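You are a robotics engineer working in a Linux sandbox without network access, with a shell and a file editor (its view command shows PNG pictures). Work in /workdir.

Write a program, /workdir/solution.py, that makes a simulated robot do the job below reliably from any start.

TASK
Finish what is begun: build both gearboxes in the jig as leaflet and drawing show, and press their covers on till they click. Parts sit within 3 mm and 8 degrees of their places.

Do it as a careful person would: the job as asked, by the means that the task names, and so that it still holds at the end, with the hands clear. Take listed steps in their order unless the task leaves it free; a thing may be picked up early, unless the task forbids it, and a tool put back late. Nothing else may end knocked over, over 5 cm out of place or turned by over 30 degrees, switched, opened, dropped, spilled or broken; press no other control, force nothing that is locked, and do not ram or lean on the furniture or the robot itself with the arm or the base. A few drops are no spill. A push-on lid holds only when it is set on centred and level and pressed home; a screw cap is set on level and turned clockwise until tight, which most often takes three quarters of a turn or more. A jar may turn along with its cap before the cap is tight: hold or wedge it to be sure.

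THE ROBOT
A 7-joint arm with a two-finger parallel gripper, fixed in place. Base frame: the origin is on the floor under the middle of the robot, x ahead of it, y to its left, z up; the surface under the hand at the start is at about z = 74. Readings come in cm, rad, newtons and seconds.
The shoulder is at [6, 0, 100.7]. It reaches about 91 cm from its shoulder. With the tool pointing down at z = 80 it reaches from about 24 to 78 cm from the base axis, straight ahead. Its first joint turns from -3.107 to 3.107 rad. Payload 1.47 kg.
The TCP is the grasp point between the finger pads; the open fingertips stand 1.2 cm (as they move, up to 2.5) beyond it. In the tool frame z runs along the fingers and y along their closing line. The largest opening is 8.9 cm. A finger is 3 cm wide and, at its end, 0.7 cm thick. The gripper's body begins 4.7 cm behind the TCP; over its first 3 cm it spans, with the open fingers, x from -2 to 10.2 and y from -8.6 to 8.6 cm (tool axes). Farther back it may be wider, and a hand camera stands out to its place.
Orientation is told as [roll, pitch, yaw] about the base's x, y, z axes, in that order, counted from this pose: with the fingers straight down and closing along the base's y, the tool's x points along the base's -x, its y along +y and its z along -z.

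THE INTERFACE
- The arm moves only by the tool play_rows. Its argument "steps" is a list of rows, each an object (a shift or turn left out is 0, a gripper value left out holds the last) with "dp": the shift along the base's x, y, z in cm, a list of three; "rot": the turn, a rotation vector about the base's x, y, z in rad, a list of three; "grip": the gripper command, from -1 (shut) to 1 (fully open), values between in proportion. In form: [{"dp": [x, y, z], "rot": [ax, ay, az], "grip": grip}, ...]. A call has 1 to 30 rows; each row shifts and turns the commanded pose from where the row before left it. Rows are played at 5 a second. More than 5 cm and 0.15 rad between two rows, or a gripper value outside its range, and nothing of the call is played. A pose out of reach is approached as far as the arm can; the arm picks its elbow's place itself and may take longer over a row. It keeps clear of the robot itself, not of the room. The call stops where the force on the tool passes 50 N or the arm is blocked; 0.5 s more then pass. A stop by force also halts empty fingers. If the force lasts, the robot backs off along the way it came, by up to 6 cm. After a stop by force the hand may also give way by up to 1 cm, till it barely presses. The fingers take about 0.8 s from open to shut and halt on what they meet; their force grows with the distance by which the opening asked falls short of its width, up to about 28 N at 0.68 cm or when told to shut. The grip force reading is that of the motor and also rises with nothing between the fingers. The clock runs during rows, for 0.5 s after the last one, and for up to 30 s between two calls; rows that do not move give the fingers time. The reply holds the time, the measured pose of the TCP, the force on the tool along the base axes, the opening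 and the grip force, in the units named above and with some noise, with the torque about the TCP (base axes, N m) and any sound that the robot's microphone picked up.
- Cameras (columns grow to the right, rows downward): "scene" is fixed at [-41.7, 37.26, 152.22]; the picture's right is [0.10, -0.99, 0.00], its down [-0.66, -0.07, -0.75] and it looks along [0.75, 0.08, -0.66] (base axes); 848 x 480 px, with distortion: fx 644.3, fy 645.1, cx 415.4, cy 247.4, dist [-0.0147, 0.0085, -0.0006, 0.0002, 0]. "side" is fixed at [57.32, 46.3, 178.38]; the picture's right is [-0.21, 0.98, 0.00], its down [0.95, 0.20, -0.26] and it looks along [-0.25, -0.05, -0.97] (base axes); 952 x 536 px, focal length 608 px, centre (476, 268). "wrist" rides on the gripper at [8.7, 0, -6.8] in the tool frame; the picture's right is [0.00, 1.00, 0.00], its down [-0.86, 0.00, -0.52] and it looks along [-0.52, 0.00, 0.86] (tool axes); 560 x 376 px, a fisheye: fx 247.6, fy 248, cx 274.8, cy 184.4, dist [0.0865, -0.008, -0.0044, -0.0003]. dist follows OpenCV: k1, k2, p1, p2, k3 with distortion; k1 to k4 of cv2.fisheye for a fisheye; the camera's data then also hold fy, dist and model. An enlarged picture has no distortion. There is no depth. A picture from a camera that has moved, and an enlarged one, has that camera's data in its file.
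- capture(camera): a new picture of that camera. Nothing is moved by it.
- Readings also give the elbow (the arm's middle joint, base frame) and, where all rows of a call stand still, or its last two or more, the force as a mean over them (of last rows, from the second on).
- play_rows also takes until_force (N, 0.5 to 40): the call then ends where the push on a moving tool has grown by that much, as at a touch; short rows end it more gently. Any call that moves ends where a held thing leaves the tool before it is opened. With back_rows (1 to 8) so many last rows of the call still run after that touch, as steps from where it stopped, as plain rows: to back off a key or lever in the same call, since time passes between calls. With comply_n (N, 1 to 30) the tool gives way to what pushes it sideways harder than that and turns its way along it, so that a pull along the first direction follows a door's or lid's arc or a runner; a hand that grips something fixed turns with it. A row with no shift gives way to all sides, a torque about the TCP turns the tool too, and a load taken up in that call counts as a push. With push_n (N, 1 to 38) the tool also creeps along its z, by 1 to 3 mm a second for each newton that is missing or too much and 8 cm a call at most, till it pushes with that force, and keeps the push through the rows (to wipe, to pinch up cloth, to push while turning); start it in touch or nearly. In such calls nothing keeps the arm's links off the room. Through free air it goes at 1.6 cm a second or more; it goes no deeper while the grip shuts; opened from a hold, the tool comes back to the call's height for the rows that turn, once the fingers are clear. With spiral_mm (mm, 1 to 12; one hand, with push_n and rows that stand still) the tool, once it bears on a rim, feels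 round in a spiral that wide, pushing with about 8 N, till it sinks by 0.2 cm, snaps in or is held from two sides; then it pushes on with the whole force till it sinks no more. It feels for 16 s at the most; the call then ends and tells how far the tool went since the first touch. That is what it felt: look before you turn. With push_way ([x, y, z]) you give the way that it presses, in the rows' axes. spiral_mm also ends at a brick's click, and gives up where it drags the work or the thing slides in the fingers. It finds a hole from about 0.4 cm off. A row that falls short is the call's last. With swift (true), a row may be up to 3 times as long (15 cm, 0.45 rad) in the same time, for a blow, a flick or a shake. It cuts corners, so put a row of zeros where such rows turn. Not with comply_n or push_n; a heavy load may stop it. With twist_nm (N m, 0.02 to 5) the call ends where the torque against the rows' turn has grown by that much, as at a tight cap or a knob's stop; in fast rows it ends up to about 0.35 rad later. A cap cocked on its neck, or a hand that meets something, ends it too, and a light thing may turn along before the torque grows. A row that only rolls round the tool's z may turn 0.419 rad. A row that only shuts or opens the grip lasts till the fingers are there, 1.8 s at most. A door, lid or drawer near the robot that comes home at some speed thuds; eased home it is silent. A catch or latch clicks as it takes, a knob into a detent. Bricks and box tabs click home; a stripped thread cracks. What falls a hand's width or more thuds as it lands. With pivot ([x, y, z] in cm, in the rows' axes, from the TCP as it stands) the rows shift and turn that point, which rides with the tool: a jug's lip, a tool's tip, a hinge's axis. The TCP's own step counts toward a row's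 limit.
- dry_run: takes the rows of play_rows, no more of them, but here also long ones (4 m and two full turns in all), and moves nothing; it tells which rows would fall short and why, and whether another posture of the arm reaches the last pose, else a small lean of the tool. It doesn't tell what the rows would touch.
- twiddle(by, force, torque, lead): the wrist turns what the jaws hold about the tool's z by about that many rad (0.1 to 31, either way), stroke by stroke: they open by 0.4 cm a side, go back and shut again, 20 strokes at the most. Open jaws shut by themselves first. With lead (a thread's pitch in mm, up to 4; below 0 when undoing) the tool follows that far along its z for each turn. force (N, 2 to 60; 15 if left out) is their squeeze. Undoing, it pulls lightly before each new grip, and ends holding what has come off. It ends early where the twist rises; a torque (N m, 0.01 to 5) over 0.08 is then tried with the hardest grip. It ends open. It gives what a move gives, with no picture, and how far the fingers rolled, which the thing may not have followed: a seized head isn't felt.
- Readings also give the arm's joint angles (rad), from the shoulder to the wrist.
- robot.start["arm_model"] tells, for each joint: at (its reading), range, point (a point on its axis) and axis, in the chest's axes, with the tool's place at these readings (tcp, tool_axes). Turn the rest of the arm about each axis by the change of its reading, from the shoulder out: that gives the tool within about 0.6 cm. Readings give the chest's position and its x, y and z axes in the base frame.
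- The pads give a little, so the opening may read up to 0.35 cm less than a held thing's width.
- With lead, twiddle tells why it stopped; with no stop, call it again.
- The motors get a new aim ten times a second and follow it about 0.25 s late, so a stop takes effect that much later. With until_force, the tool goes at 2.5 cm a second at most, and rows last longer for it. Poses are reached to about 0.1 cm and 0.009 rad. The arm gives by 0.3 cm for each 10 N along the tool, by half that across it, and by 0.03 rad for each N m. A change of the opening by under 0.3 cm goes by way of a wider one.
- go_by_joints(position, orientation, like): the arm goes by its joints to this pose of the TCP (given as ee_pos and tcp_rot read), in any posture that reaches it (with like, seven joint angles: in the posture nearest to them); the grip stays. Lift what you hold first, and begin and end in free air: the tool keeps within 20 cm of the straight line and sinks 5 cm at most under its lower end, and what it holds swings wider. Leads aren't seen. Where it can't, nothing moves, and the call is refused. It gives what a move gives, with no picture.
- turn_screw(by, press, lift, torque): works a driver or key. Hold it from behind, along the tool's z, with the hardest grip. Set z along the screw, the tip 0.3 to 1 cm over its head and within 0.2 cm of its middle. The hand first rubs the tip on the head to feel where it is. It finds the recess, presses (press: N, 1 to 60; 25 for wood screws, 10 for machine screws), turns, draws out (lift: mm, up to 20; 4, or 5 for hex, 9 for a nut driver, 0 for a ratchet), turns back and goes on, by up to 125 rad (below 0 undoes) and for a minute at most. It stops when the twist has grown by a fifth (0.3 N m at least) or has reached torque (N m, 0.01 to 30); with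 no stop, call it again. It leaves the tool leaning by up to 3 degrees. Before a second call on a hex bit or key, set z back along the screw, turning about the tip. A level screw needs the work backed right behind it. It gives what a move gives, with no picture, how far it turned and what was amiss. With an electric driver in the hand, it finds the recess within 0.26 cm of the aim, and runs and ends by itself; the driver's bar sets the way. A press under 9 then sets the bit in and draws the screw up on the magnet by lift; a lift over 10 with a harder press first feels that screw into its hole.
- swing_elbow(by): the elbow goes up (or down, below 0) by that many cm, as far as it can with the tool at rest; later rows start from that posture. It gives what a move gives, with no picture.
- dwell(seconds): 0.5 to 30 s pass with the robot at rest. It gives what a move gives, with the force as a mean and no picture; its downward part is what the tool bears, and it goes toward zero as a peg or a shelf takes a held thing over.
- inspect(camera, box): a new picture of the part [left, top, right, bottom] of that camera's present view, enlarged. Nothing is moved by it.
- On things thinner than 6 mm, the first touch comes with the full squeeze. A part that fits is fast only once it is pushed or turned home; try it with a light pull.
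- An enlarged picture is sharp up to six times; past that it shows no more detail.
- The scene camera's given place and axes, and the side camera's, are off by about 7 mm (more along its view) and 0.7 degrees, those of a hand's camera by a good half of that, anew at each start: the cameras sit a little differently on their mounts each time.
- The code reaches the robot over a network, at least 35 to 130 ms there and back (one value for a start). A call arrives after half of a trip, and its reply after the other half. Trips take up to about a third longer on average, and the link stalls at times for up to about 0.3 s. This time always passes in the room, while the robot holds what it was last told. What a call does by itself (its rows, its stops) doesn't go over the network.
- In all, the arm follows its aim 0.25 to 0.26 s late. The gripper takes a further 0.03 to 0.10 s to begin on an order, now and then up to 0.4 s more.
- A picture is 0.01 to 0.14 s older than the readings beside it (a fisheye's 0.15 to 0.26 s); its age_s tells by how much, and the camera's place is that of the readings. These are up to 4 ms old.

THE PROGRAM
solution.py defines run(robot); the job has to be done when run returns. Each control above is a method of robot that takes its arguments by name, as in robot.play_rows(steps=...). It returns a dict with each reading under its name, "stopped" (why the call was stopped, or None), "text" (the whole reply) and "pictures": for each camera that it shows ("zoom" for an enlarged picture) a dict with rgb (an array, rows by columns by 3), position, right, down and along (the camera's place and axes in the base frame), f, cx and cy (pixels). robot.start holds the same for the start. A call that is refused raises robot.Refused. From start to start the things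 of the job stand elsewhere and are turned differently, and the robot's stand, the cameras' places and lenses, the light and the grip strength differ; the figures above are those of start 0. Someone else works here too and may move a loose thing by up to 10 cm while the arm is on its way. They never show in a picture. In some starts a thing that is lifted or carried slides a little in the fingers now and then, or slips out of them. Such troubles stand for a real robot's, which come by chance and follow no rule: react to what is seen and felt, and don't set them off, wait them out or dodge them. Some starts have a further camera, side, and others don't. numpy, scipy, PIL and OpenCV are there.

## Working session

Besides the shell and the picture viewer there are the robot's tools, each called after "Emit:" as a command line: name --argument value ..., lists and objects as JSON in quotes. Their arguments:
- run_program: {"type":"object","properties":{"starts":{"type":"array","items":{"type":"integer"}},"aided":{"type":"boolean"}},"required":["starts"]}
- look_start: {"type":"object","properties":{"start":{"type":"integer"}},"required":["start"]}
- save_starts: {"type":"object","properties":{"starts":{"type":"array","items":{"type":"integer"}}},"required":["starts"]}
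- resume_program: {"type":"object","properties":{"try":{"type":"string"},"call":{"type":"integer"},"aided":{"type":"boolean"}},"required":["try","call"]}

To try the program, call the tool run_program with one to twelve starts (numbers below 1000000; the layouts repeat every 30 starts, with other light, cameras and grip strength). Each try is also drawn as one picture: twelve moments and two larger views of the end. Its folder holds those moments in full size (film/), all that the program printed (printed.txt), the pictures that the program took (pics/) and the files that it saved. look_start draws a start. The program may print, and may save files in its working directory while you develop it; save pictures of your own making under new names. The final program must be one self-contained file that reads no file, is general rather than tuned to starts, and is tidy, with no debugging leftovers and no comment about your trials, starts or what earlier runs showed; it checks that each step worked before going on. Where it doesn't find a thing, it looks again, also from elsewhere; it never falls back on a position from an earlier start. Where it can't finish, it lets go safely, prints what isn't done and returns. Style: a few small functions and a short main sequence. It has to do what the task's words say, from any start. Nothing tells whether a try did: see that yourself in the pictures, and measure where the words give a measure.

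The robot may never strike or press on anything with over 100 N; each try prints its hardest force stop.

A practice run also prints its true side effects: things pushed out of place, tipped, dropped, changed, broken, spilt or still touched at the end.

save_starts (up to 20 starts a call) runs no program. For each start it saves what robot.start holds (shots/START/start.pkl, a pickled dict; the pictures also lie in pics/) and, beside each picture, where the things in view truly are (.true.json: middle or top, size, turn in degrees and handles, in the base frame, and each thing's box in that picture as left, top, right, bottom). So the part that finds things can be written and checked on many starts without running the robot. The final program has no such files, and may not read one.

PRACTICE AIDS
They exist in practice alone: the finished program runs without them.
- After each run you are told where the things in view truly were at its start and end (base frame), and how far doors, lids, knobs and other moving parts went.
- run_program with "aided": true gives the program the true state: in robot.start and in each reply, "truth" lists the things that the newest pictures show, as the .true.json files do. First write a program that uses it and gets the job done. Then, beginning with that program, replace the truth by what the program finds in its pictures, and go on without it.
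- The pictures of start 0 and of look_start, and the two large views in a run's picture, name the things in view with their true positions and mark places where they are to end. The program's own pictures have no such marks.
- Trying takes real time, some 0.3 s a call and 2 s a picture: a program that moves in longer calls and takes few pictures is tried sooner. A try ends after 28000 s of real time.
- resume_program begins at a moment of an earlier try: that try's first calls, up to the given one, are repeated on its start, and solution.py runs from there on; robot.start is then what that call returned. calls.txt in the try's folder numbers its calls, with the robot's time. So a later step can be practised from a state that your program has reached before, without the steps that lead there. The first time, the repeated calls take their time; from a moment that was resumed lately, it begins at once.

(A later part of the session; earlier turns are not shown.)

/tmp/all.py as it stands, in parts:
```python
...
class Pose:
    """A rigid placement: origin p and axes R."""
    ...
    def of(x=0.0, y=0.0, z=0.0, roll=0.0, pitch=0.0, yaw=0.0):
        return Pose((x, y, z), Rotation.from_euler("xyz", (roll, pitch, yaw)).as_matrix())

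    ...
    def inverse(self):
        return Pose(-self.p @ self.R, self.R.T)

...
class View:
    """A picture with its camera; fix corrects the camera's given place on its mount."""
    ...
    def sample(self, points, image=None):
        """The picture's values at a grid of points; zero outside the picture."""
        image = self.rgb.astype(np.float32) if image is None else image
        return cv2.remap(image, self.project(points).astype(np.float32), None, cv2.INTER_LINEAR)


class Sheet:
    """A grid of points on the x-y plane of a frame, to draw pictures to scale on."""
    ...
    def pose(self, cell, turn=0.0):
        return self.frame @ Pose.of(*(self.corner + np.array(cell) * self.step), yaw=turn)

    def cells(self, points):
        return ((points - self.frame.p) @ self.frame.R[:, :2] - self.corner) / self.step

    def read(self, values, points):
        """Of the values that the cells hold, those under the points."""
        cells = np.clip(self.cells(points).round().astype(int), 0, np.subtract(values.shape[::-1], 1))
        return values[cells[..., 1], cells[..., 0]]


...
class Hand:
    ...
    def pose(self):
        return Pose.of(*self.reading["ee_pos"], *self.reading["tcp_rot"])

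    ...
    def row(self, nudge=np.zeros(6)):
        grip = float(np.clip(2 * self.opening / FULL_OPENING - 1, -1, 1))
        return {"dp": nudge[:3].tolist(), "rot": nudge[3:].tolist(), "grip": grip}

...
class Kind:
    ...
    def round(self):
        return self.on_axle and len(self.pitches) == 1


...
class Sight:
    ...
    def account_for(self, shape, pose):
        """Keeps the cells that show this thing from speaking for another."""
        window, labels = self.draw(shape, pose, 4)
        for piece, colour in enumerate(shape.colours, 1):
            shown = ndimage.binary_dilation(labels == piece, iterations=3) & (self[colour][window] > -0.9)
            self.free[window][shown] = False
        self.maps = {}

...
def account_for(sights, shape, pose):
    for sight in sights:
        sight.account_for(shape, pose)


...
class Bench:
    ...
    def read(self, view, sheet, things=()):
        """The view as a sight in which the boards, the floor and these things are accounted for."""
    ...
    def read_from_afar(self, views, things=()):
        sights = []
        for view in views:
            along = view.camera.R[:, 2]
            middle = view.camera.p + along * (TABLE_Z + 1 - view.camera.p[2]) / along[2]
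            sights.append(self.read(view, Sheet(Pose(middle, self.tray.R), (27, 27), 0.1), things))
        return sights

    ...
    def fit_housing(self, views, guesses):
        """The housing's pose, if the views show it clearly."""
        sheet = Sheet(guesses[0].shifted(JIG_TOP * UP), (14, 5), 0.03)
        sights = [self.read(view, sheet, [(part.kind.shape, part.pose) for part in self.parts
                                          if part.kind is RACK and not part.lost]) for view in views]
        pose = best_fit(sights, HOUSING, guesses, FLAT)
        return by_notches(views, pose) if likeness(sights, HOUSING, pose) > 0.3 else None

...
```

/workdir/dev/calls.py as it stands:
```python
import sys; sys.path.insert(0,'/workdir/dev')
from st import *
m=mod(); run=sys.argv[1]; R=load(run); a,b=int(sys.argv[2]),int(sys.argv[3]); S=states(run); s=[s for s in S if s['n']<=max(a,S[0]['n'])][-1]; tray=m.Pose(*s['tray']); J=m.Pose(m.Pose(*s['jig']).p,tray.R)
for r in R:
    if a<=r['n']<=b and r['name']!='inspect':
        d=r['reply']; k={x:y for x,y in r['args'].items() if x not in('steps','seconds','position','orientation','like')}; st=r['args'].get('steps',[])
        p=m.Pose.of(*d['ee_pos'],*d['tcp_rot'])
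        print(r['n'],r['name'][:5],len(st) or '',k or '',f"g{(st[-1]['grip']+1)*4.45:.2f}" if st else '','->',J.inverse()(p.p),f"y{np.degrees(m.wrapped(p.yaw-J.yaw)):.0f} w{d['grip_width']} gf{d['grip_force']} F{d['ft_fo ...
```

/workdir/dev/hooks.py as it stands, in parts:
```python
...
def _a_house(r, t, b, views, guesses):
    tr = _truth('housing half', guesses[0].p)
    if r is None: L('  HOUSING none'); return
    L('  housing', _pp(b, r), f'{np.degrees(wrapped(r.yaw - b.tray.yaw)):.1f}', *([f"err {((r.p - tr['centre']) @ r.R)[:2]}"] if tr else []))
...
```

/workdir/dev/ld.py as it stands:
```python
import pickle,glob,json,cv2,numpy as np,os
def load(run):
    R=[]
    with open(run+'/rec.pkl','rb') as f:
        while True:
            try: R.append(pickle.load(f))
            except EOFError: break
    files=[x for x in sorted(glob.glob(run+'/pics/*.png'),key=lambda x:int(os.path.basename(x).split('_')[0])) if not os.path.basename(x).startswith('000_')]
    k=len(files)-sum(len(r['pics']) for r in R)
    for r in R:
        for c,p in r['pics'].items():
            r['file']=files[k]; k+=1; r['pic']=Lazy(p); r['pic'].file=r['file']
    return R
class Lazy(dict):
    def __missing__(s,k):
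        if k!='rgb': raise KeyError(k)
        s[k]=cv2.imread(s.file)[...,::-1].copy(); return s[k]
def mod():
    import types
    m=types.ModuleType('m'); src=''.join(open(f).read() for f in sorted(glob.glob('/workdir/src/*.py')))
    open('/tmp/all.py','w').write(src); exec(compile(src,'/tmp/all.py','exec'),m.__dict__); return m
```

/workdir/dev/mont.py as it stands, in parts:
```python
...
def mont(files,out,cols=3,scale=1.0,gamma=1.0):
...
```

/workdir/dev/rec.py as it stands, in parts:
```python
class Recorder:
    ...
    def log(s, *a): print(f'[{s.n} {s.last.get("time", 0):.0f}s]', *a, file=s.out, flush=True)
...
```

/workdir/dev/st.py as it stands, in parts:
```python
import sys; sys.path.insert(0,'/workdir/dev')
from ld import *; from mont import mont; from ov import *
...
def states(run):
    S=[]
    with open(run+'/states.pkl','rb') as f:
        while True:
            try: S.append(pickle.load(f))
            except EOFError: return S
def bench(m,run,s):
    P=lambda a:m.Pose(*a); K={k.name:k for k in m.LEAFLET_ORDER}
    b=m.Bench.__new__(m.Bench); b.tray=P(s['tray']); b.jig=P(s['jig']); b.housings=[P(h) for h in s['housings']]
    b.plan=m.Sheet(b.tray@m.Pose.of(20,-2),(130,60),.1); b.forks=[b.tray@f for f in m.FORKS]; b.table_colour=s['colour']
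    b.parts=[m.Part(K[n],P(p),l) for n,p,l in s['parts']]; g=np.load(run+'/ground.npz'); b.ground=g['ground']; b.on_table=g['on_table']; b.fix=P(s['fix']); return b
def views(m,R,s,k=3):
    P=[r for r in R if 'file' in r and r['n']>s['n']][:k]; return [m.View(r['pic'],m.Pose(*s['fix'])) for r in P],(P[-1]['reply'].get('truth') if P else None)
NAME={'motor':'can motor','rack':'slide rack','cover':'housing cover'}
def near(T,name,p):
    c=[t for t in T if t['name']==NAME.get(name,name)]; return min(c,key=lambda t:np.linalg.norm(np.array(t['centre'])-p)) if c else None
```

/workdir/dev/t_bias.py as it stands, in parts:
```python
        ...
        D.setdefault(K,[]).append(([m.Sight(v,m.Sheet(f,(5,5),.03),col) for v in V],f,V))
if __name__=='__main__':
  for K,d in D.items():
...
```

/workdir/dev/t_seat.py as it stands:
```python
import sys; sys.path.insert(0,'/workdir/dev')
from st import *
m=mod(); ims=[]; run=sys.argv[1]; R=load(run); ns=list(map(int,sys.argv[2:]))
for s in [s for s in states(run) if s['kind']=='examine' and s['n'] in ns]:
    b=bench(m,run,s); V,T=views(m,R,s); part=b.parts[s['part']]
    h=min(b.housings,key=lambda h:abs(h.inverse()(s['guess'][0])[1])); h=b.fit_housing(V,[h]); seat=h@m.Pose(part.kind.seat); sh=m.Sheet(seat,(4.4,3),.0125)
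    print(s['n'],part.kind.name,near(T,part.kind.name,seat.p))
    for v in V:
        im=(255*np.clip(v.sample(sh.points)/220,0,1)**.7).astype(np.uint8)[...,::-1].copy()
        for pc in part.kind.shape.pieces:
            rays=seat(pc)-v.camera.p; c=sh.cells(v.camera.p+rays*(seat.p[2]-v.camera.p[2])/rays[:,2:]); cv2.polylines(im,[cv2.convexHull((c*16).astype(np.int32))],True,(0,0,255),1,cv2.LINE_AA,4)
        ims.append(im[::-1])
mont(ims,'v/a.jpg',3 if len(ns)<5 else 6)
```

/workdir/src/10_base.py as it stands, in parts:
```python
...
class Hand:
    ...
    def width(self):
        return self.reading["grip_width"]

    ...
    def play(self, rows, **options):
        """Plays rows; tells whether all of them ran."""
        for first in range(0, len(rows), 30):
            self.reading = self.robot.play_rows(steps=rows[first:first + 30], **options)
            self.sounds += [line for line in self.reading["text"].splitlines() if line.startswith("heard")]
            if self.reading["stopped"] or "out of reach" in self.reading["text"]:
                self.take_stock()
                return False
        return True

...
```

```bash
cd /workdir && python dev/t_seat.py runs/020_start0 225 252 432; cp v/a.jpg v/b.jpg; python dev/t_seat.py runs/020_start3 276 326 544 568;  python dev/calls.py runs/020_start0 211 252
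```

```text
225 crown wheel {'name': 'crown wheel', 'centre': [31.6, 35.4, 76.1], 'size': [1.4, 1.4, 2.2], 'yaw': -62.0, 'tilt': 90, 'foot_top_z': [75.2, 76.9]}
252 crown wheel {'name': 'crown wheel', 'centre': [31.6, 35.3, 76.1], 'size': [1.4, 1.4, 2.2], 'yaw': 118.0, 'tilt': 90, 'foot_top_z': [75.2, 76.9]}
432 crown wheel {'name': 'crown wheel', 'centre': [31.6, 35.3, 75.8], 'size': [1.4, 1.4, 2.2], 'yaw': 135.0, 'tilt': 90, 'foot_top_z': [75.0, 76.7]}
276 crown wheel {'name': 'crown wheel', 'centre': [42.5, -8.1, 76.1], 'size': [1.4, 1.4, 2.2], 'yaw': 91.0, 'tilt': 90, 'foot_top_z': [75.1, 77.1]}
326 crown wheel {'name': 'crown wheel', 'centre': [42.4, -7.4, 75.8], 'size': [1.4, 1.4, 2.2], 'yaw': 91.0, 'tilt': 90, 'foot_top_z': [74.9, 76.8]}
568 cam wheel {'name': 'cam wheel', 'centre': [42.4, -10.7, 76.0], 'size': [1.4, 1.4, 2.2], 'yaw': -78.0, 'tilt': 98, 'foot_top_z': [75.0, 77.0]}
211 play_ 5  g3.20 -> [-27.94   1.14   6.33] y-0 w3.21 gf0.1 F[0.1, -0.7, 0.5] 
212 play_ 2  g3.20 -> [-27.9    1.15   5.62] y-0 w3.21 gf0.0 F[-0.2, 0.3, -0.9] 
213 play_ 7 {'until_force': 6} g3.20 -> [-27.93   1.1    3.52] y-0 w3.21 gf0.1 F[-0.1, -0.2, -0.6] 
214 play_ 5  g1.70 -> [-27.93   1.15   3.56] y-0 w2.2 gf16.8 F[-0.1, 0.3, 0.6] 
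215 play_ 4  g1.70 -> [-27.89   1.06   4.78] y-0 w2.2 gf16.4 F[0.0, -0.4, 0.5] 
216 play_ 9  g1.70 -> [-1.63 -2.07  6.64] y-0 w2.2 gf16.6 F[-0.6, 0.0, 0.1] 
217 play_ 2  g1.70 -> [-1.65 -2.06  5.89] y-0 w2.2 gf16.1 F[-0.5, 0.0, -0.4] 
218 play_ 4 {'until_force': 5} g1.70 -> [-1.58 -1.96  4.64] y-0 w2.2 gf15.2 F[1.0, 0.1, -1.0] 
219 play_ 4  g1.70 -> [-1.66 -2.05  4.57] y0 w2.2 gf16.5 F[0.4, 0.6, 0.3] 
220 play_ 4  g1.70 -> [-1.63 -2.02  4.53] y0 w2.2 gf16.1 F[-0.3, -0.3, 0.1] 
221 play_ 4  g1.70 -> [-1.63 -2.01  4.53] y0 w2.2 gf16.1 F[0.0, 0.2, 0.4] 
222 play_ 3  g2.80 -> [-1.63 -2.01  4.52] y0 w2.8 gf0.0 F[-0.2, -0.7, -0.4] 
223 play_ 3  g2.00 -> [-1.63 -2.    4.55] y0 w2.09 gf1.3 F[0.3, 0.6, 0.6] 
224 play_ 3  g2.80 -> [-1.63 -2.    4.5 ] y0 w2.84 gf0.0 F[1.1, 0.8, 1.8] 
225 play_ 4  g2.80 -> [-1.61 -1.93  5.98] y0 w2.84 gf0.1 F[0.3, 0.1, 0.6] 
226 play_ 5  g2.80 -> [ 6.47 -2.17  8.14] y-0 w2.84 gf0.0 F[-0.8, 0.6, 0.2] 
227 dwell    -> [ 6.46 -2.16  8.14] y-0 w2.84 gf0.1 F[-0.1, 0.4, 0.4] 
229 play_ 3  g2.80 -> [ 1.3  -7.2   8.19] y-0 w2.84 gf0.0 F[0.8, -0.7, 0.8] 
230 dwell    -> [ 1.31 -7.19  8.18] y-0 w2.84 gf0.0 F[-0.5, -0.4, 0.1] 
232 play_ 4  g2.80 -> [1.09 2.99 8.24] y-0 w2.84 gf0.0 F[0.0, -0.3, -0.2] 
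233 dwell    -> [1.1  2.98 8.25] y-0 w2.84 gf0.0 F[-0.1, -0.7, -0.6] 
235 play_ 5  g1.55 -> [-1.19 -2.12  6.56] y-0 w1.59 gf0.1 F[0.2, -0.4, -0.1] 
236 play_ 2  g1.55 -> [-1.16 -2.07  6.14] y-0 w1.59 gf0.0 F[0.6, 0.3, -0.1] 
237 play_ 4 {'until_force': 5} g1.55 -> [-1.18 -2.03  5.06] y-0 w1.59 gf0.1 F[-0.2, 0.0, 1.2] 
238 play_ 4  g1.55 -> [-1.18 -2.03  5.05] y-0 w1.59 gf0.1 F[-0.6, 0.4, -0.4] 
239 play_ 4  g1.55 -> [-1.09 -1.95  5.06] y-0 w1.59 gf0.1 F[-0.7, -0.3, -0.4] 
240 play_ 4  g1.55 -> [-1.12 -2.11  5.07] y-0 w1.59 gf0.1 F[0.5, 0.5, 0.1] 
241 play_ 4  g1.55 -> [-1.03 -2.01  5.1 ] y-0 w1.59 gf0.1 F[-0.5, 0.2, -0.5] 
242 play_ 4  g1.55 -> [-1.14 -1.95  5.09] y-0 w1.59 gf0.0 F[0.8, 0.2, -0.3] 
243 play_ 4  g1.55 -> [-1.1  -2.1   5.01] y-0 w1.59 gf0.0 F[0.7, 0.0, 0.2] 
244 play_ 4  g1.55 -> [-1.04 -2.    5.1 ] y-0 w1.59 gf0.0 F[-0.2, -0.1, -0.1] 
245 play_ 4  g1.55 -> [-1.05 -2.    5.09] y-0 w1.59 gf0.1 F[0.2, 1.0, -0.5] 
246 play_ 28  g1.55 -> [-1.1  -2.05  4.67] y0 w1.59 gf0.3 F[-0.3, -0.8, 2.7] 
247 play_ 4  g1.55 -> [-0.68 -2.05  5.71] y0 w1.59 gf0.2 F[-0.2, 0.0, 0.0] 
248 play_ 2  g1.55 -> [-0.61 -2.01  5.09] y0 w1.59 gf0.1 F[0.4, -0.2, 0.2] 
249 play_ 6  g1.55 -> [-0.66 -1.87  4.68] y0 w1.59 gf0.0 F[-0.3, 0.0, 6.1] 
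250 play_ 4  g1.55 -> [ 3.78 -1.9   5.76] y0 w1.59 gf0.1 F[-0.3, 0.1, 0.0] 
251 play_ 2  g1.55 -> [ 3.8  -1.9   5.17] y0 w1.59 gf0.1 F[-0.7, 0.0, -0.6] 
252 play_ 6  g1.55 -> [ 3.8  -2.01  4.51] y0 w1.59 gf0.2 F[0.0, -1.2, 5.4] 
```

View /workdir/v/b.jpg

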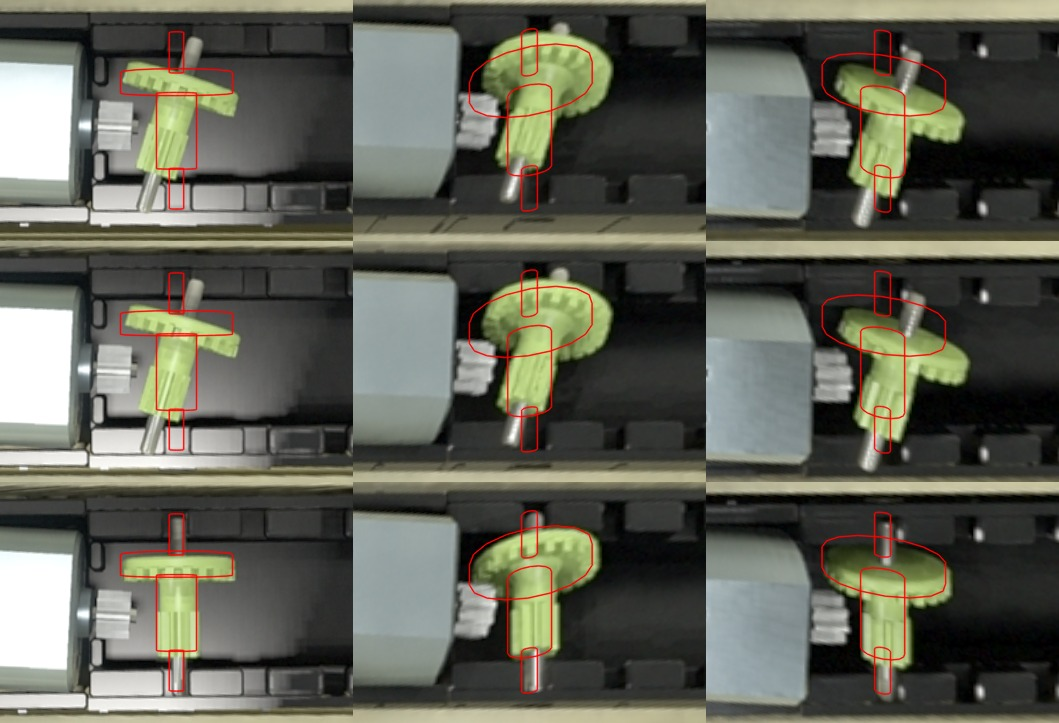

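View /workdir/v/a.jpg

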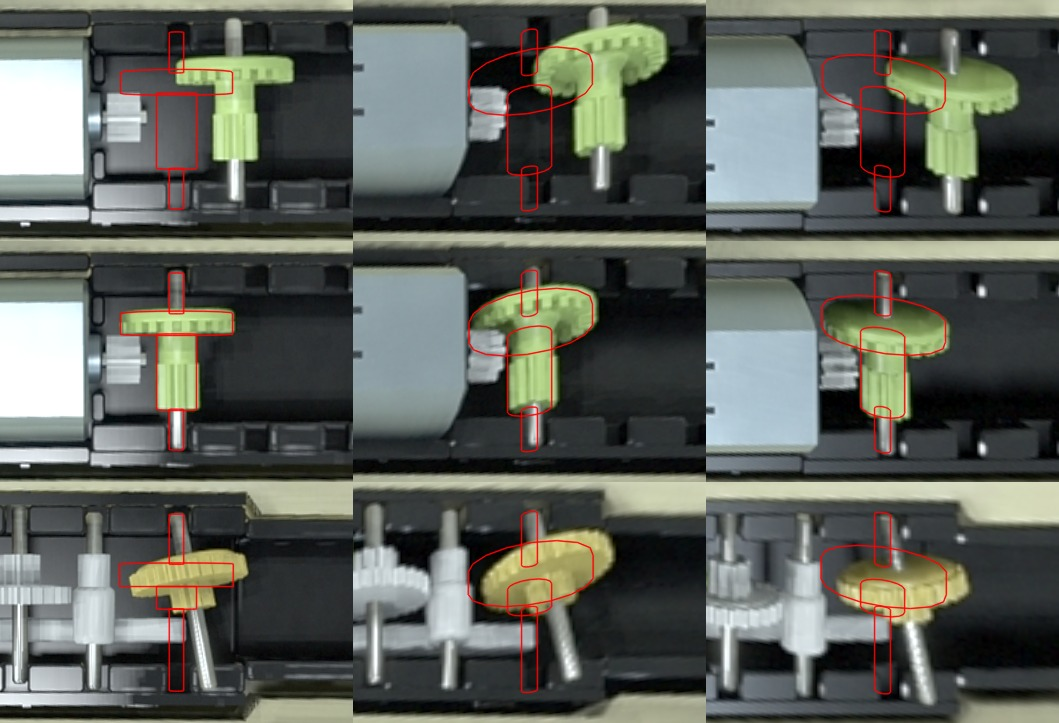

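```bash
cd /workdir && cat > dev/firsts.py <<'E'
import sys,re
for run in sys.argv[1:]:
    L=open(run+'/log.txt').read().splitlines(); cur=None; out=[]
    for i,l in enumerate(L):
        if '] install' in l: cur=l.split('install ')[1]; seen=False
        elif cur and not seen and ('seated' in l.lower()):
            seen=True; meas=[x for x in L[max(0,i-3):i] if 'measure' in x][-1:]
            t=re.search(r'z(\d\.\d) t(\d+)',meas[0]) if meas else None
            if 'NOT' in l or '-v' in sys.argv: out.append(f"   {l.split()[0]} {cur}: {l[l.index('[',3):]} {t.group(0) if t else ''}")
    print(run,sum('] install' in l for l in L)); print('\n'.join(out))
E
python dev/firsts.py runs/020_start{0,3,10,15,16} runs/019* runs/017* 2>&1 | grep -v '^$'; cat dev/exp_drop.py | head -60
```

```text
runs/020_start0 11
   [98 motor 0: [-0.1  -0.06 -0.07] [-3. -2. -0.] z1.9 t0
   [147 motor 1: [-0.05 -0.03  0.33] [ -6. -16.   0.] z2.3 t16
   [234 crown wheel 1: [-0.09 -0.07  0.33] [ -1.   0. -17.] z2.1 t90
   [546 step wheel 0: [-0.04 -0.01  0.19] [ 2. -0. -0.] z1.8 t90
   [601 step wheel 1: [-0.04 -0.05  0.15] [-10.   0.  -3.] z1.8 t90
   [763 rack 0: [-0.08 -0.14  0.22] [11.  4.  4.] z1.4 t0
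runs/020_start3 14
   [285 crown wheel 1: [0.7  0.12 0.32] [-1. -0.  1.] z2.1 t90
   [399 stop pawl 1: [0.02 0.02 0.12] [-3.  1.  0.] z1.7 t90
   [553 cam wheel 1: [0.09 0.07 0.24] [-8. -0.  6.] z2.0 t97
runs/020_start10 11
   [95 motor 0: [ 0.08 -0.08  0.47] [-17. -11.  -3.] z2.4 t23
   [270 crown wheel 0: [-0.22  0.04  0.35] [-1. -0.  1.] z2.1 t90
   [408 stop pawl 1: [-0.   -0.04  0.13] [ 1. -0. -0.] z1.7 t90
   [461 step wheel 0: [ 0.04 -0.11  0.11] [-4.  0. -2.] z1.8 t90
   [629 rack 0: [0.04 0.09 0.28] [ 8. -0.  3.] z1.7 t90
runs/020_start15 14
   [165 motor 0: [0.04 0.05 0.35] [ 85. -14.  14.] z2.3 t16
   [413 crown wheel 1: [-0.02 -0.    0.12] [-2.  0. -1.] z1.8 t90
   [472 stop pawl 0: [-0.04  0.07  0.23] [ 3. -7. -0.] z1.7 t90
   [532 stop pawl 1: [-0.01  0.03  0.16] [ 0. -1. -1.] z1.7 t90
   [584 step wheel 0: [-0.    0.03  0.11] [-5.  0. -1.] z1.8 t90
   [636 step wheel 1: [-0.03 -0.03  0.2 ] [-10.   0.  -5.] z1.8 t90
   [696 cam wheel 0: [-0.04  0.09  0.22] [-8.  0. -5.] z2.0 t97
runs/020_start16 14
   [133 motor 0: [-0.14 -0.   -0.02] [-0.  0.  0.] z1.9 t0
   [200 motor 1: [-0.01  0.02  0.38] [ 86. -14.  12.] z2.3 t16
   [441 step wheel 0: [-0.03  0.06  0.14] [1. 0. 0.] z1.8 t90
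runs/019_start0 0
runs/017_start0 3
runs/017_start2 5
   [186 crown wheel 0: [0.05 0.03 0.18] [-7.  0. -7.] 
   [277 crown wheel 1: [-0.06 -0.03  0.32] [-1.  0. -0.] 
   [402 stop pawl 0: [-0.06 -0.04  0.37] [1. 1. 0.] 


def run(robot):
    np.set_printoptions(precision=2, suppress=True, linewidth=200)
    import pickle
    truth = robot.start['truth']; robot = Recorder(robot); h = Hand(robot); L = robot.log
    misfit, tray = min((spot_tray(View(p)) for p in robot.start['pictures'].values()), key=lambda x: x[0])
    h.opening = 3.0
    h.go(Pose((tray @ Pose.of(0, -5)).at_height(h.pose.p[2]).p), tray @ Pose.of(3, -2, 18))
    robot.tag = 'first'; misfit, tray = spot_tray(h.look()); V = []; robot.tag = 'cal'
    for yaw, s in ((np.pi, -1), (0, 1)):
        h.go(Pose(tray((8, -8, 14)), h.aim.R), tray @ Pose.of(8, -8, 14, yaw=yaw))
        for U in (-8.8 * s, 8.8 * s):
            for d, z in ((0, 11), (6, 7)):
                h.go(tray @ Pose.of(U + s * d, -1, z, yaw=yaw)); V.append(h.zoom(tray(block(1.5, 11.5, .6, .6, x=U))))
    h.fix, tray = solve_mount(V, tray); pickle.dump((h.fix.p, h.fix.R, tray.p, tray.R), open('cal.pkl', 'wb'))
    robot.tag = 'over'
    for x in (-12, 10, 32, 50): h.go(tray @ Pose.of(x, -8, 18)); h.look()
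    def views(c, tag):
        robot.tag = tag
        for x, y, z in ((8.7, 0, 5.5), (1, 0, 6), (6, -7, 5.5)):
            h.go(Pose(c, tray.R) @ Pose.of(x, y, z)); h.zoom(c + block(3, 3, -1, 1))
    rng = np.random.default_rng(int(tray.p[0] * 100))
    W = list(zip(('crown wheel', 'stop pawl', 'step wheel', 'cam wheel'), (-6.6, -2.2, 2.2, 6.6)))
    for name, u in W: views(tray((u, -2.5, 1.6)), 'fork ' + name)
    jig = tray @ Pose.of(21.38, -3.54)
    spots = [tray((-4.4, -.5, 0)), tray((4.5, 0, 0)), tray((12, -1, 0)), tray((-3, -8, 0)), tray((5, -8, 0)), jig((-2, 2.2, 0)), jig((1, -2, 0)), jig((-4, 0, 0))]
    jobs = [(n, u, v) for n, u in W for v in (-2.5, 2.5)]; order = rng.permutation(8)
    for (name, u, v), k in zip(jobs, order):
        g = tray @ Pose.of(u, v, 1.6 - .5 + 2.49); h.opening = 3
        h.go(g.at_height(83), g.shifted(UP)); h.go(g, step=.5, until_force=6); h.settle(g)
        h.opening = 1.8; h.play([h.row()] * 5); h.go(g.shifted(UP), step=.5); h.go(g.at_height(80.5))
        a = Pose(spots[k], tray.R).at_height(80.5); rows = h.rows_to(a, 3); h.opening = 2.8
        rows[-1]['grip'] = h.row()['grip']; h.play(rows + [h.row()] * 5); h.go(a.at_height(88)); robot.tag = 'where'; h.look()
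        T = [t for t in robot.lastpic['truth'] if t['name'] == name]
        if not T: L(name, k, 'not seen'); continue
        t = min(T, key=lambda t: np.linalg.norm(np.array(t['centre'][:2]) - a.p[:2]))
        L(name, k, tray.inverse()(spots[k]), '->', tray.inverse()(t['centre']), 'yaw', t['yaw'] - round(np.degrees(tray.yaw)), 'tilt', t['tilt'])
        views(np.array(t['centre']), 'drop ' + name)
```

```bash
cd /workdir && cat > dev/rel.py <<'E'
# release pose of each seating carry relative to the housing (as believed before, and measured after)
import sys; sys.path.insert(0,'/workdir/dev')
from st import *
m=mod()
for run in sys.argv[1:]:
    R=load(run); S=states(run); print(run)
    for i,s in enumerate(S[:-2]):
        if s['kind']!='carry': continue
        b=bench(m,run,s); part=b.parts[s['part']]
        if not part.kind.on_axle: continue
        C=[r for r in R if s['n']<r['n']<=S[i+1]['n'] and r['name']=='play_rows']
        g=[round((r['args']['steps'][-1]['grip']+1)*4.45,2) for r in C]
        if 1.7 not in g or 2.0 not in g: continue
        k=g.index(2.0); P=lambda r:m.Pose.of(*r['reply']['ee_pos'],*r['reply']['tcp_rot'])
        n=int(np.argmin([abs(h.inverse()(P(C[k]).p)[1]) for h in b.housings])); after=m.Pose(*S[i+2]['housings'][n]); before=b.housings[n]
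        pk=part.pose.inverse()(P(C[g.index(1.7)]).p); seat=lambda h:(h@m.Pose(part.kind.seat)).inverse()
        T=near(views(m,R,S[i+1])[1],part.kind.name,P(C[k]).p); H=near(views(m,R,S[i+1])[1],'housing half',before.p+[0,0,1.4])
        print(f"  {C[k]['n']} {part.kind.name[:4]}{n} pick",pk-[0,0,1.94],'rel',seat(before)(P(C[k-2]).p)-[pk[0],0,2.75],'open',seat(before)(P(C[k-1]).p)[:2]-[pk[0],0],'h moved',before.inverse()(after.p)[:2],'htruth',before.inverse()(H['centre'])[:2],'w',C[k]['reply']['grip_width'],'z',round(T['centre'][2]-74,1),T['tilt'],'MISS'*(T['centre'][2]>75.85))
E
python dev/rel.py runs/020_start{0,3,10,15,16}
```

```text
runs/020_start0
  188 crow0 pick [-0.1  -0.    0.03] rel [0.   0.02 0.04] open [0.   0.02] h moved [-0.  0.] htruth [-0.02  0.06] w 2.02 z 1.8 90 
  223 crow1 pick [-0.02  0.    0.02] rel [-0.01 -0.03 -0.02] open [-0.01 -0.03] h moved [-0.01 -0.03] htruth [-0.09  0.07] w 2.09 z 2.1 90 MISS
  430 crow1 pick [ 0.04  0.   -0.02] rel [-0.03 -0.01  0.01] open [-0.03 -0.01] h moved [ 0.12 -0.03] htruth [0.04 0.1 ] w 2.0 z 1.8 90 
  470 stop0 pick [-0.09  0.06 -0.04] rel [-0.01  0.04 -0.03] open [-0.01  0.04] h moved [-0.   -0.04] htruth [-0.02  0.05] w 2.0 z 1.7 90 
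  502 stop1 pick [-0.03  0.05  0.02] rel [0.02 0.02 0.02] open [0.01 0.03] h moved [-0.03  0.01] htruth [-0.08  0.13] w 1.96 z 1.7 90 
  535 step0 pick [-0.02  0.04  0.  ] rel [-0.01 -0.03  0.01] open [-0.01 -0.03] h moved [0.03 0.01] htruth [-0.02  0.09] w 2.0 z 1.8 90 
  588 step1 pick [-0.06  0.   -0.02] rel [ 0.02 -0.02  0.  ] open [ 0.01 -0.03] h moved [0.03 0.  ] htruth [-0.06  0.12] w 1.99 z 1.8 90 
  642 cam 0 pick [-0.02 -0.01  0.  ] rel [0.01 0.01 0.05] open [-0.01  0.01] h moved [ 0.05 -0.02] htruth [-0.04  0.07] w 2.02 z 1.8 90 
  673 cam 1 pick [-0.02 -0.02  0.01] rel [0.   0.   0.05] open [0.01 0.01] h moved [0.02 0.  ] htruth [-0.03  0.1 ] w 1.98 z 1.8 90 
runs/020_start3
  241 crow0 pick [0.07 0.03 0.  ] rel [ 0.01 -0.02  0.02] open [ 0.01 -0.02] h moved [0.04 0.03] htruth [-0.01 -0.07] w 2.01 z 1.8 90 
  274 crow1 pick [ 0.03 -0.03  0.  ] rel [ 0.01 -0.    0.02] open [0.02 0.01] h moved [-0.04  0.09] htruth [-0.06  0.15] w 1.99 z 2.1 90 MISS
  324 crow1 pick [ 0.08  0.02 -0.02] rel [-0.02  0.02 -0.02] open [-0.02  0.02] h moved [0.02 0.03] htruth [-0.02  0.05] w 2.0 z 1.8 90 
  358 stop0 pick [ 0.07 -0.01 -0.03] rel [-0. -0.  0.] open [-0. -0.] h moved [-0.04 -0.03] htruth [-0.05 -0.09] w 2.01 z 1.7 90 
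  388 stop1 pick [-0.04 -0.01 -0.05] rel [ 0.   -0.02 -0.02] open [-0.01 -0.02] h moved [-0.02 -0.03] htruth [-0.04  0.03] w 1.97 z 1.7 90 
  442 step0 pick [-0.03 -0.02 -0.01] rel [-0.02  0.   -0.01] open [-0.02  0.  ] h moved [0.   0.02] htruth [-0.01 -0.07] w 2.02 z 1.8 90 
  474 step1 pick [0.04 0.01 0.02] rel [0.02 0.02 0.  ] open [0.02 0.02] h moved [ 0.05 -0.02] htruth [-0.02  0.04] w 1.99 z 1.8 90 
  510 cam 0 pick [-0.01 -0.01  0.04] rel [0.02 0.01 0.03] open [0.02 0.01] h moved [ 0.03 -0.02] htruth [-0.01 -0.08] w 2.03 z 1.8 90 
  540 cam 1 pick [ 0.06  0.02 -0.01] rel [-0.   -0.02  0.04] open [ 0.01 -0.02] h moved [-0. -0.] htruth [-0.07  0.06] w 2.0 z 2.0 97 MISS
  651 cam 1 pick [-0.    0.03 -0.01] rel [-0.01  0.01  0.05] open [-0.01  0.01] h moved [ 0.01 -0.01] htruth [-0.04 -0.08] w 1.99 z 1.8 90 
runs/020_start10
  259 crow0 pick [0.04 0.   0.06] rel [ 0.    0.01 -0.04] open [0.   0.01] h moved [0.01 0.  ] htruth [-0.04  0.09] w 2.0 z 2.1 90 MISS
  315 crow1 pick [-0.04  0.01 -0.02] rel [0.01 0.03 0.02] open [0.01 0.03] h moved [-0.02 -0.  ] htruth [-0.02  0.04] w 1.99 z 1.8 90 
  351 stop0 pick [-0.01 -0.04 -0.03] rel [-0.03  0.03 -0.01] open [-0.03  0.03] h moved [-0.01 -0.01] htruth [-0.02  0.02] w 1.99 z 1.7 90 
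  397 stop1 pick [-0.   -0.05  0.01] rel [0.   0.03 0.04] open [0.   0.03] h moved [-0.   -0.01] htruth [-0.    0.04] w 1.99 z 1.7 90 
  450 step0 pick [-0.04 -0.03  0.01] rel [ 0.   -0.02  0.03] open [ 0.   -0.02] h moved [0. 0.] htruth [-0.01  0.03] w 1.97 z 1.8 90 
  507 step1 pick [-0.03 -0.01  0.05] rel [ 0.   -0.02 -0.02] open [ 0.   -0.02] h moved [0.05 0.03] htruth [-0.06  0.13] w 2.0 z 1.8 90 
  547 cam 0 pick [-0.08 -0.03  0.05] rel [ 0.02 -0.03  0.01] open [ 0.02 -0.03] h moved [ 0.01 -0.01] htruth [-0.    0.09] w 1.96 z 1.8 90 
  583 cam 1 pick [-0.01  0.04  0.03] rel [0.02 0.04 0.06] open [0.02 0.04] h moved [-0.03 -0.01] htruth [-0.11  0.1 ] w 2.01 z 1.8 90 
runs/020_start15
  367 crow0 pick [-0.02 -0.06  0.04] rel [ 0.01 -0.02  0.01] open [ 0.   -0.03] h moved [-0.01  0.  ] htruth [-0.08  0.02] w 2.03 z 1.8 90 
  402 crow1 pick [-0.08  0.02  0.04] rel [-0.02 -0.03  0.04] open [-0.01 -0.01] h moved [-0.    0.02] htruth [-0.08  0.03] w 2.01 z 1.8 90 
  461 stop0 pick [-0.06 -0.04 -0.01] rel [-0.01  0.04 -0.03] open [-0.02  0.04] h moved [0.01 0.  ] htruth [-0.07  0.02] w 2.0 z 1.7 90 
  521 stop1 pick [ 0.04  0.02 -0.02] rel [-0.01  0.01 -0.02] open [-0.02  0.  ] h moved [-0.02  0.02] htruth [-0.1   0.01] w 2.0 z 1.7 90 
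  573 step0 pick [ 0.03 -0.05  0.01] rel [0.02 0.03 0.04] open [0.02 0.03] h moved [-0. -0.] htruth [-0.06  0.02] w 1.97 z 1.8 90 
  625 step1 pick [ 0.03 -0.02  0.05] rel [ 0.02 -0.01  0.04] open [ 0.01 -0.01] h moved [-0.03 -0.  ] htruth [-0.11 -0.02] w 2.01 z 1.8 90 
  685 cam 0 pick [ 0.02  0.05 -0.01] rel [-0.03  0.01 -0.02] open [-0.03  0.01] h moved [0.01 0.02] htruth [-0.09  0.03] w 2.0 z 2.0 97 MISS
  736 cam 1 pick [ 0.02 -0.03  0.03] rel [0.   0.01 0.  ] open [0.   0.01] h moved [0.05 0.  ] htruth [-0.02 -0.01] w 1.98 z 1.8 90 
runs/020_start16
  293 crow0 pick [-0.02  0.03  0.05] rel [0.02 0.02 0.04] open [0.02 0.02] h moved [0.01 0.06] htruth [-0.04  0.03] w 2.0 z 1.8 90 
  332 crow1 pick [-0.06 -0.01  0.03] rel [ 0.01  0.03 -0.02] open [0.01 0.03] h moved [-0.01 -0.  ] htruth [-0.06 -0.07] w 2.01 z 1.8 90 
  368 stop0 pick [-0.05  0.   -0.02] rel [ 0.03  0.01 -0.01] open [0.03 0.01] h moved [-0.03 -0.01] htruth [-0.04 -0.02] w 1.97 z 1.7 90 
  400 stop1 pick [-0.02  0.    0.01] rel [-0.01  0.02  0.  ] open [-0.01  0.02] h moved [-0.01  0.02] htruth [-0.06 -0.07] w 1.99 z 1.7 90 
  430 step0 pick [-0.07 -0.03 -0.05] rel [ 0.01  0.02 -0.02] open [0.02 0.02] h moved [ 0.03 -0.  ] htruth [-0.01 -0.01] w 2.03 z 1.8 90 
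  487 step1 pick [-0.1   0.04 -0.01] rel [ 0.03 -0.   -0.01] open [ 0.03 -0.  ] h moved [-0.   -0.02] htruth [-0.04 -0.09] w 2.01 z 1.8 90 
  524 cam 0 pick [ 0.04  0.   -0.04] rel [ 0.   -0.02 -0.03] open [ 0.   -0.02] h moved [ 0.03 -0.03] htruth [ 0.01 -0.02] w 2.01 z 1.8 90 
  560 cam 1 pick [-0.01  0.03 -0.01] rel [-0.01  0.02  0.07] open [-0.02  0.03] h moved [ 0.   -0.01] htruth [-0.04 -0.07] w 1.98 z 1.8 90 
```

```bash
cd /workdir && cat > dev/t_v.py <<'E'
import sys; sys.path.insert(0,'/workdir/dev')
from st import *
m=mod(); ims=[]
for a in sys.argv[1:]:
    run,n=a.split(':'); R=load(run); s=[s for s in states(run) if s['kind']=='examine' and s['n']==int(n)][0]
    b=bench(m,run,s); V,T=views(m,R,s); h=min(b.housings,key=lambda h:abs(h.inverse()(s['guess'][0])[1])); h=b.fit_housing(V,[h])
    sh=m.Sheet(h@m.Pose.of(-.3,0,2),(5.2,3.4),.01)
    for v in V:
        im=(255*np.clip(v.sample(sh.points)/200,0,1)**.5).astype(np.uint8)[...,::-1].copy()
        for y in (.8,1.15,1.3,1.4):
            for sg in (1,-1): r=int(round(sh.cells(h((0,sg*y,2)))[1])); im[r,::40]=im[r,1::40]=im[r,2::40]=(0,0,255)
        ims.append(im[::-1])
mont(ims,'v/a.jpg',3)
E
python dev/t_v.py runs/020_start3:243 runs/020_start0:190 runs/020_start10:261 2>&1 | tail -1 ; python - <<'E'
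import sys; sys.path.insert(0,'/workdir/dev')
from st import *
for k in (3,0,10): print([s['n'] for s in states(f'runs/020_start{k}') if s['kind']=='examine'])
E
```

```text
[68, 91, 113, 166, 189, 210, 219, 243, 252, 276, 304, 326, 335, 360, 369, 390, 411, 420, 444, 453, 476, 485, 512, 521, 542, 568, 587, 608, 631, 653, 662, 688, 699, 754, 777, 786, 815]
[64, 89, 108, 117, 138, 158, 167, 190, 201, 225, 252, 276, 297, 314, 343, 363, 383, 409, 432, 441, 472, 481, 504, 513, 537, 558, 567, 590, 613, 622, 644, 653, 675, 684, 706, 730, 754, 763, 772, 781, 790, 799, 808, 817, 826]
[64, 86, 98, 122, 145, 154, 169, 200, 223, 232, 261, 281, 290, 317, 326, 353, 362, 399, 419, 428, 452, 474, 483, 509, 520, 549, 558, 585, 594, 620, 629, 638, 647, 656, 665, 674, 683, 692, 701, 710]
```

View /workdir/v/a.jpg

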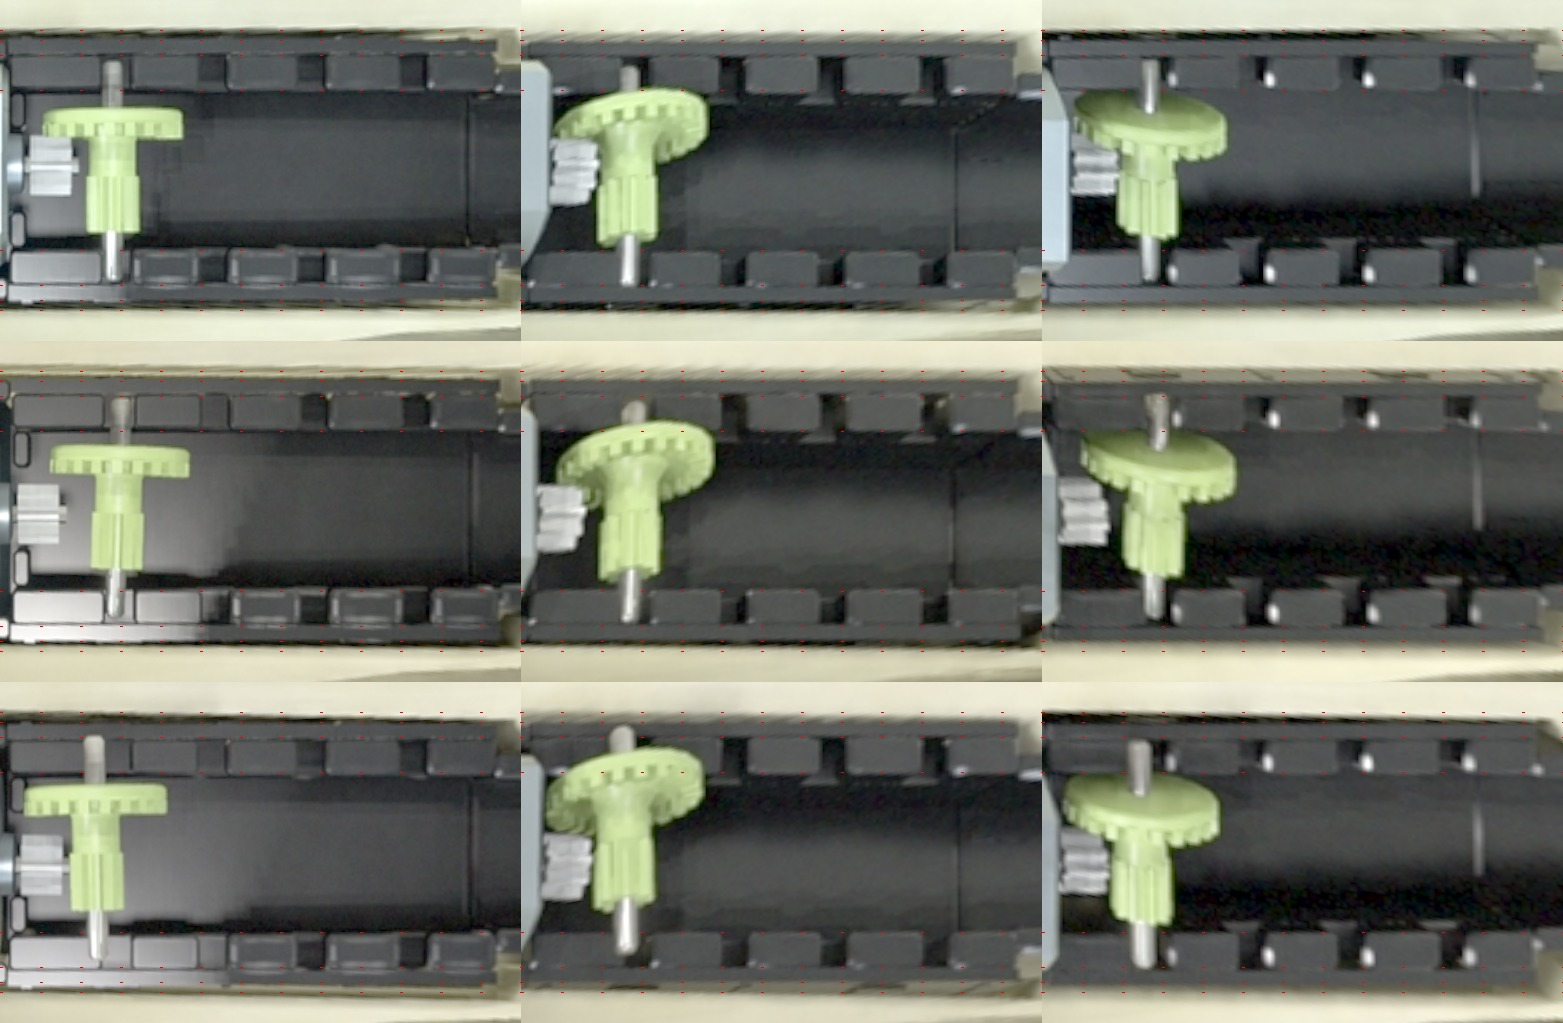

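```bash
cd /workdir && cat > dev/far.py <<'E'
import sys; sys.path.insert(0,'/workdir/dev')
from st import *
def far(m,run):
    R=load(run); S=states(run); b=bench(m,run,S[0]); b.parts=[]
    P=[r for r in R if 'file' in r and r['tag']=='sweep' and r['n']<=S[0]['n']]
    T=[]
    for r in P:
        for t in r['reply'].get('truth',[]):
            if not any(t['name']==u['name'] and np.linalg.norm(np.subtract(t['centre'],u['centre']))<.5 for u in T): T.append(t)
    return b,[m.View(r['pic'],b.fix) for r in P],T
if __name__=='__main__':
    m=mod(); ims=[]
    for run in sys.argv[1:]:
        b,V,T=far(m,run); sights=b.read_from_afar(V); m.account_for(sights,m.JIG,b.jig); row=[]
        for name,cols in (('can motor',('blue','grey')),('slide rack',('grey','dark')),('housing cover',('dark','black'))):
            for t in [t for t in T if t['name']==name][:2]:
                c=np.array(t['centre']); k=min(range(len(V)),key=lambda k:np.linalg.norm(sights[k].sheet.frame.p-c)); s=sights[k]; x,y=s.sheet.cells(c); w=130 if 'cover' in name else 50
                cut=lambda a:cv2.resize(cv2.getRectSubPix(a,(w,w),(x,y)),(130,130),interpolation=cv2.INTER_NEAREST)
                g=lambda a:cv2.cvtColor(np.uint8((a+1)*127),cv2.COLOR_GRAY2BGR)
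                row.append(np.vstack([cut(np.uint8(V[k].sample(s.sheet.points))[...,::-1].copy()),cut(g(s[cols[0]])),cut(g(s['table']))]))
        ims.append(np.hstack(row))
    mont(ims,'v/a.jpg',2)
E
python dev/far.py runs/020_start{15,16,7,22,4,1}
```

```text
(no output)
```

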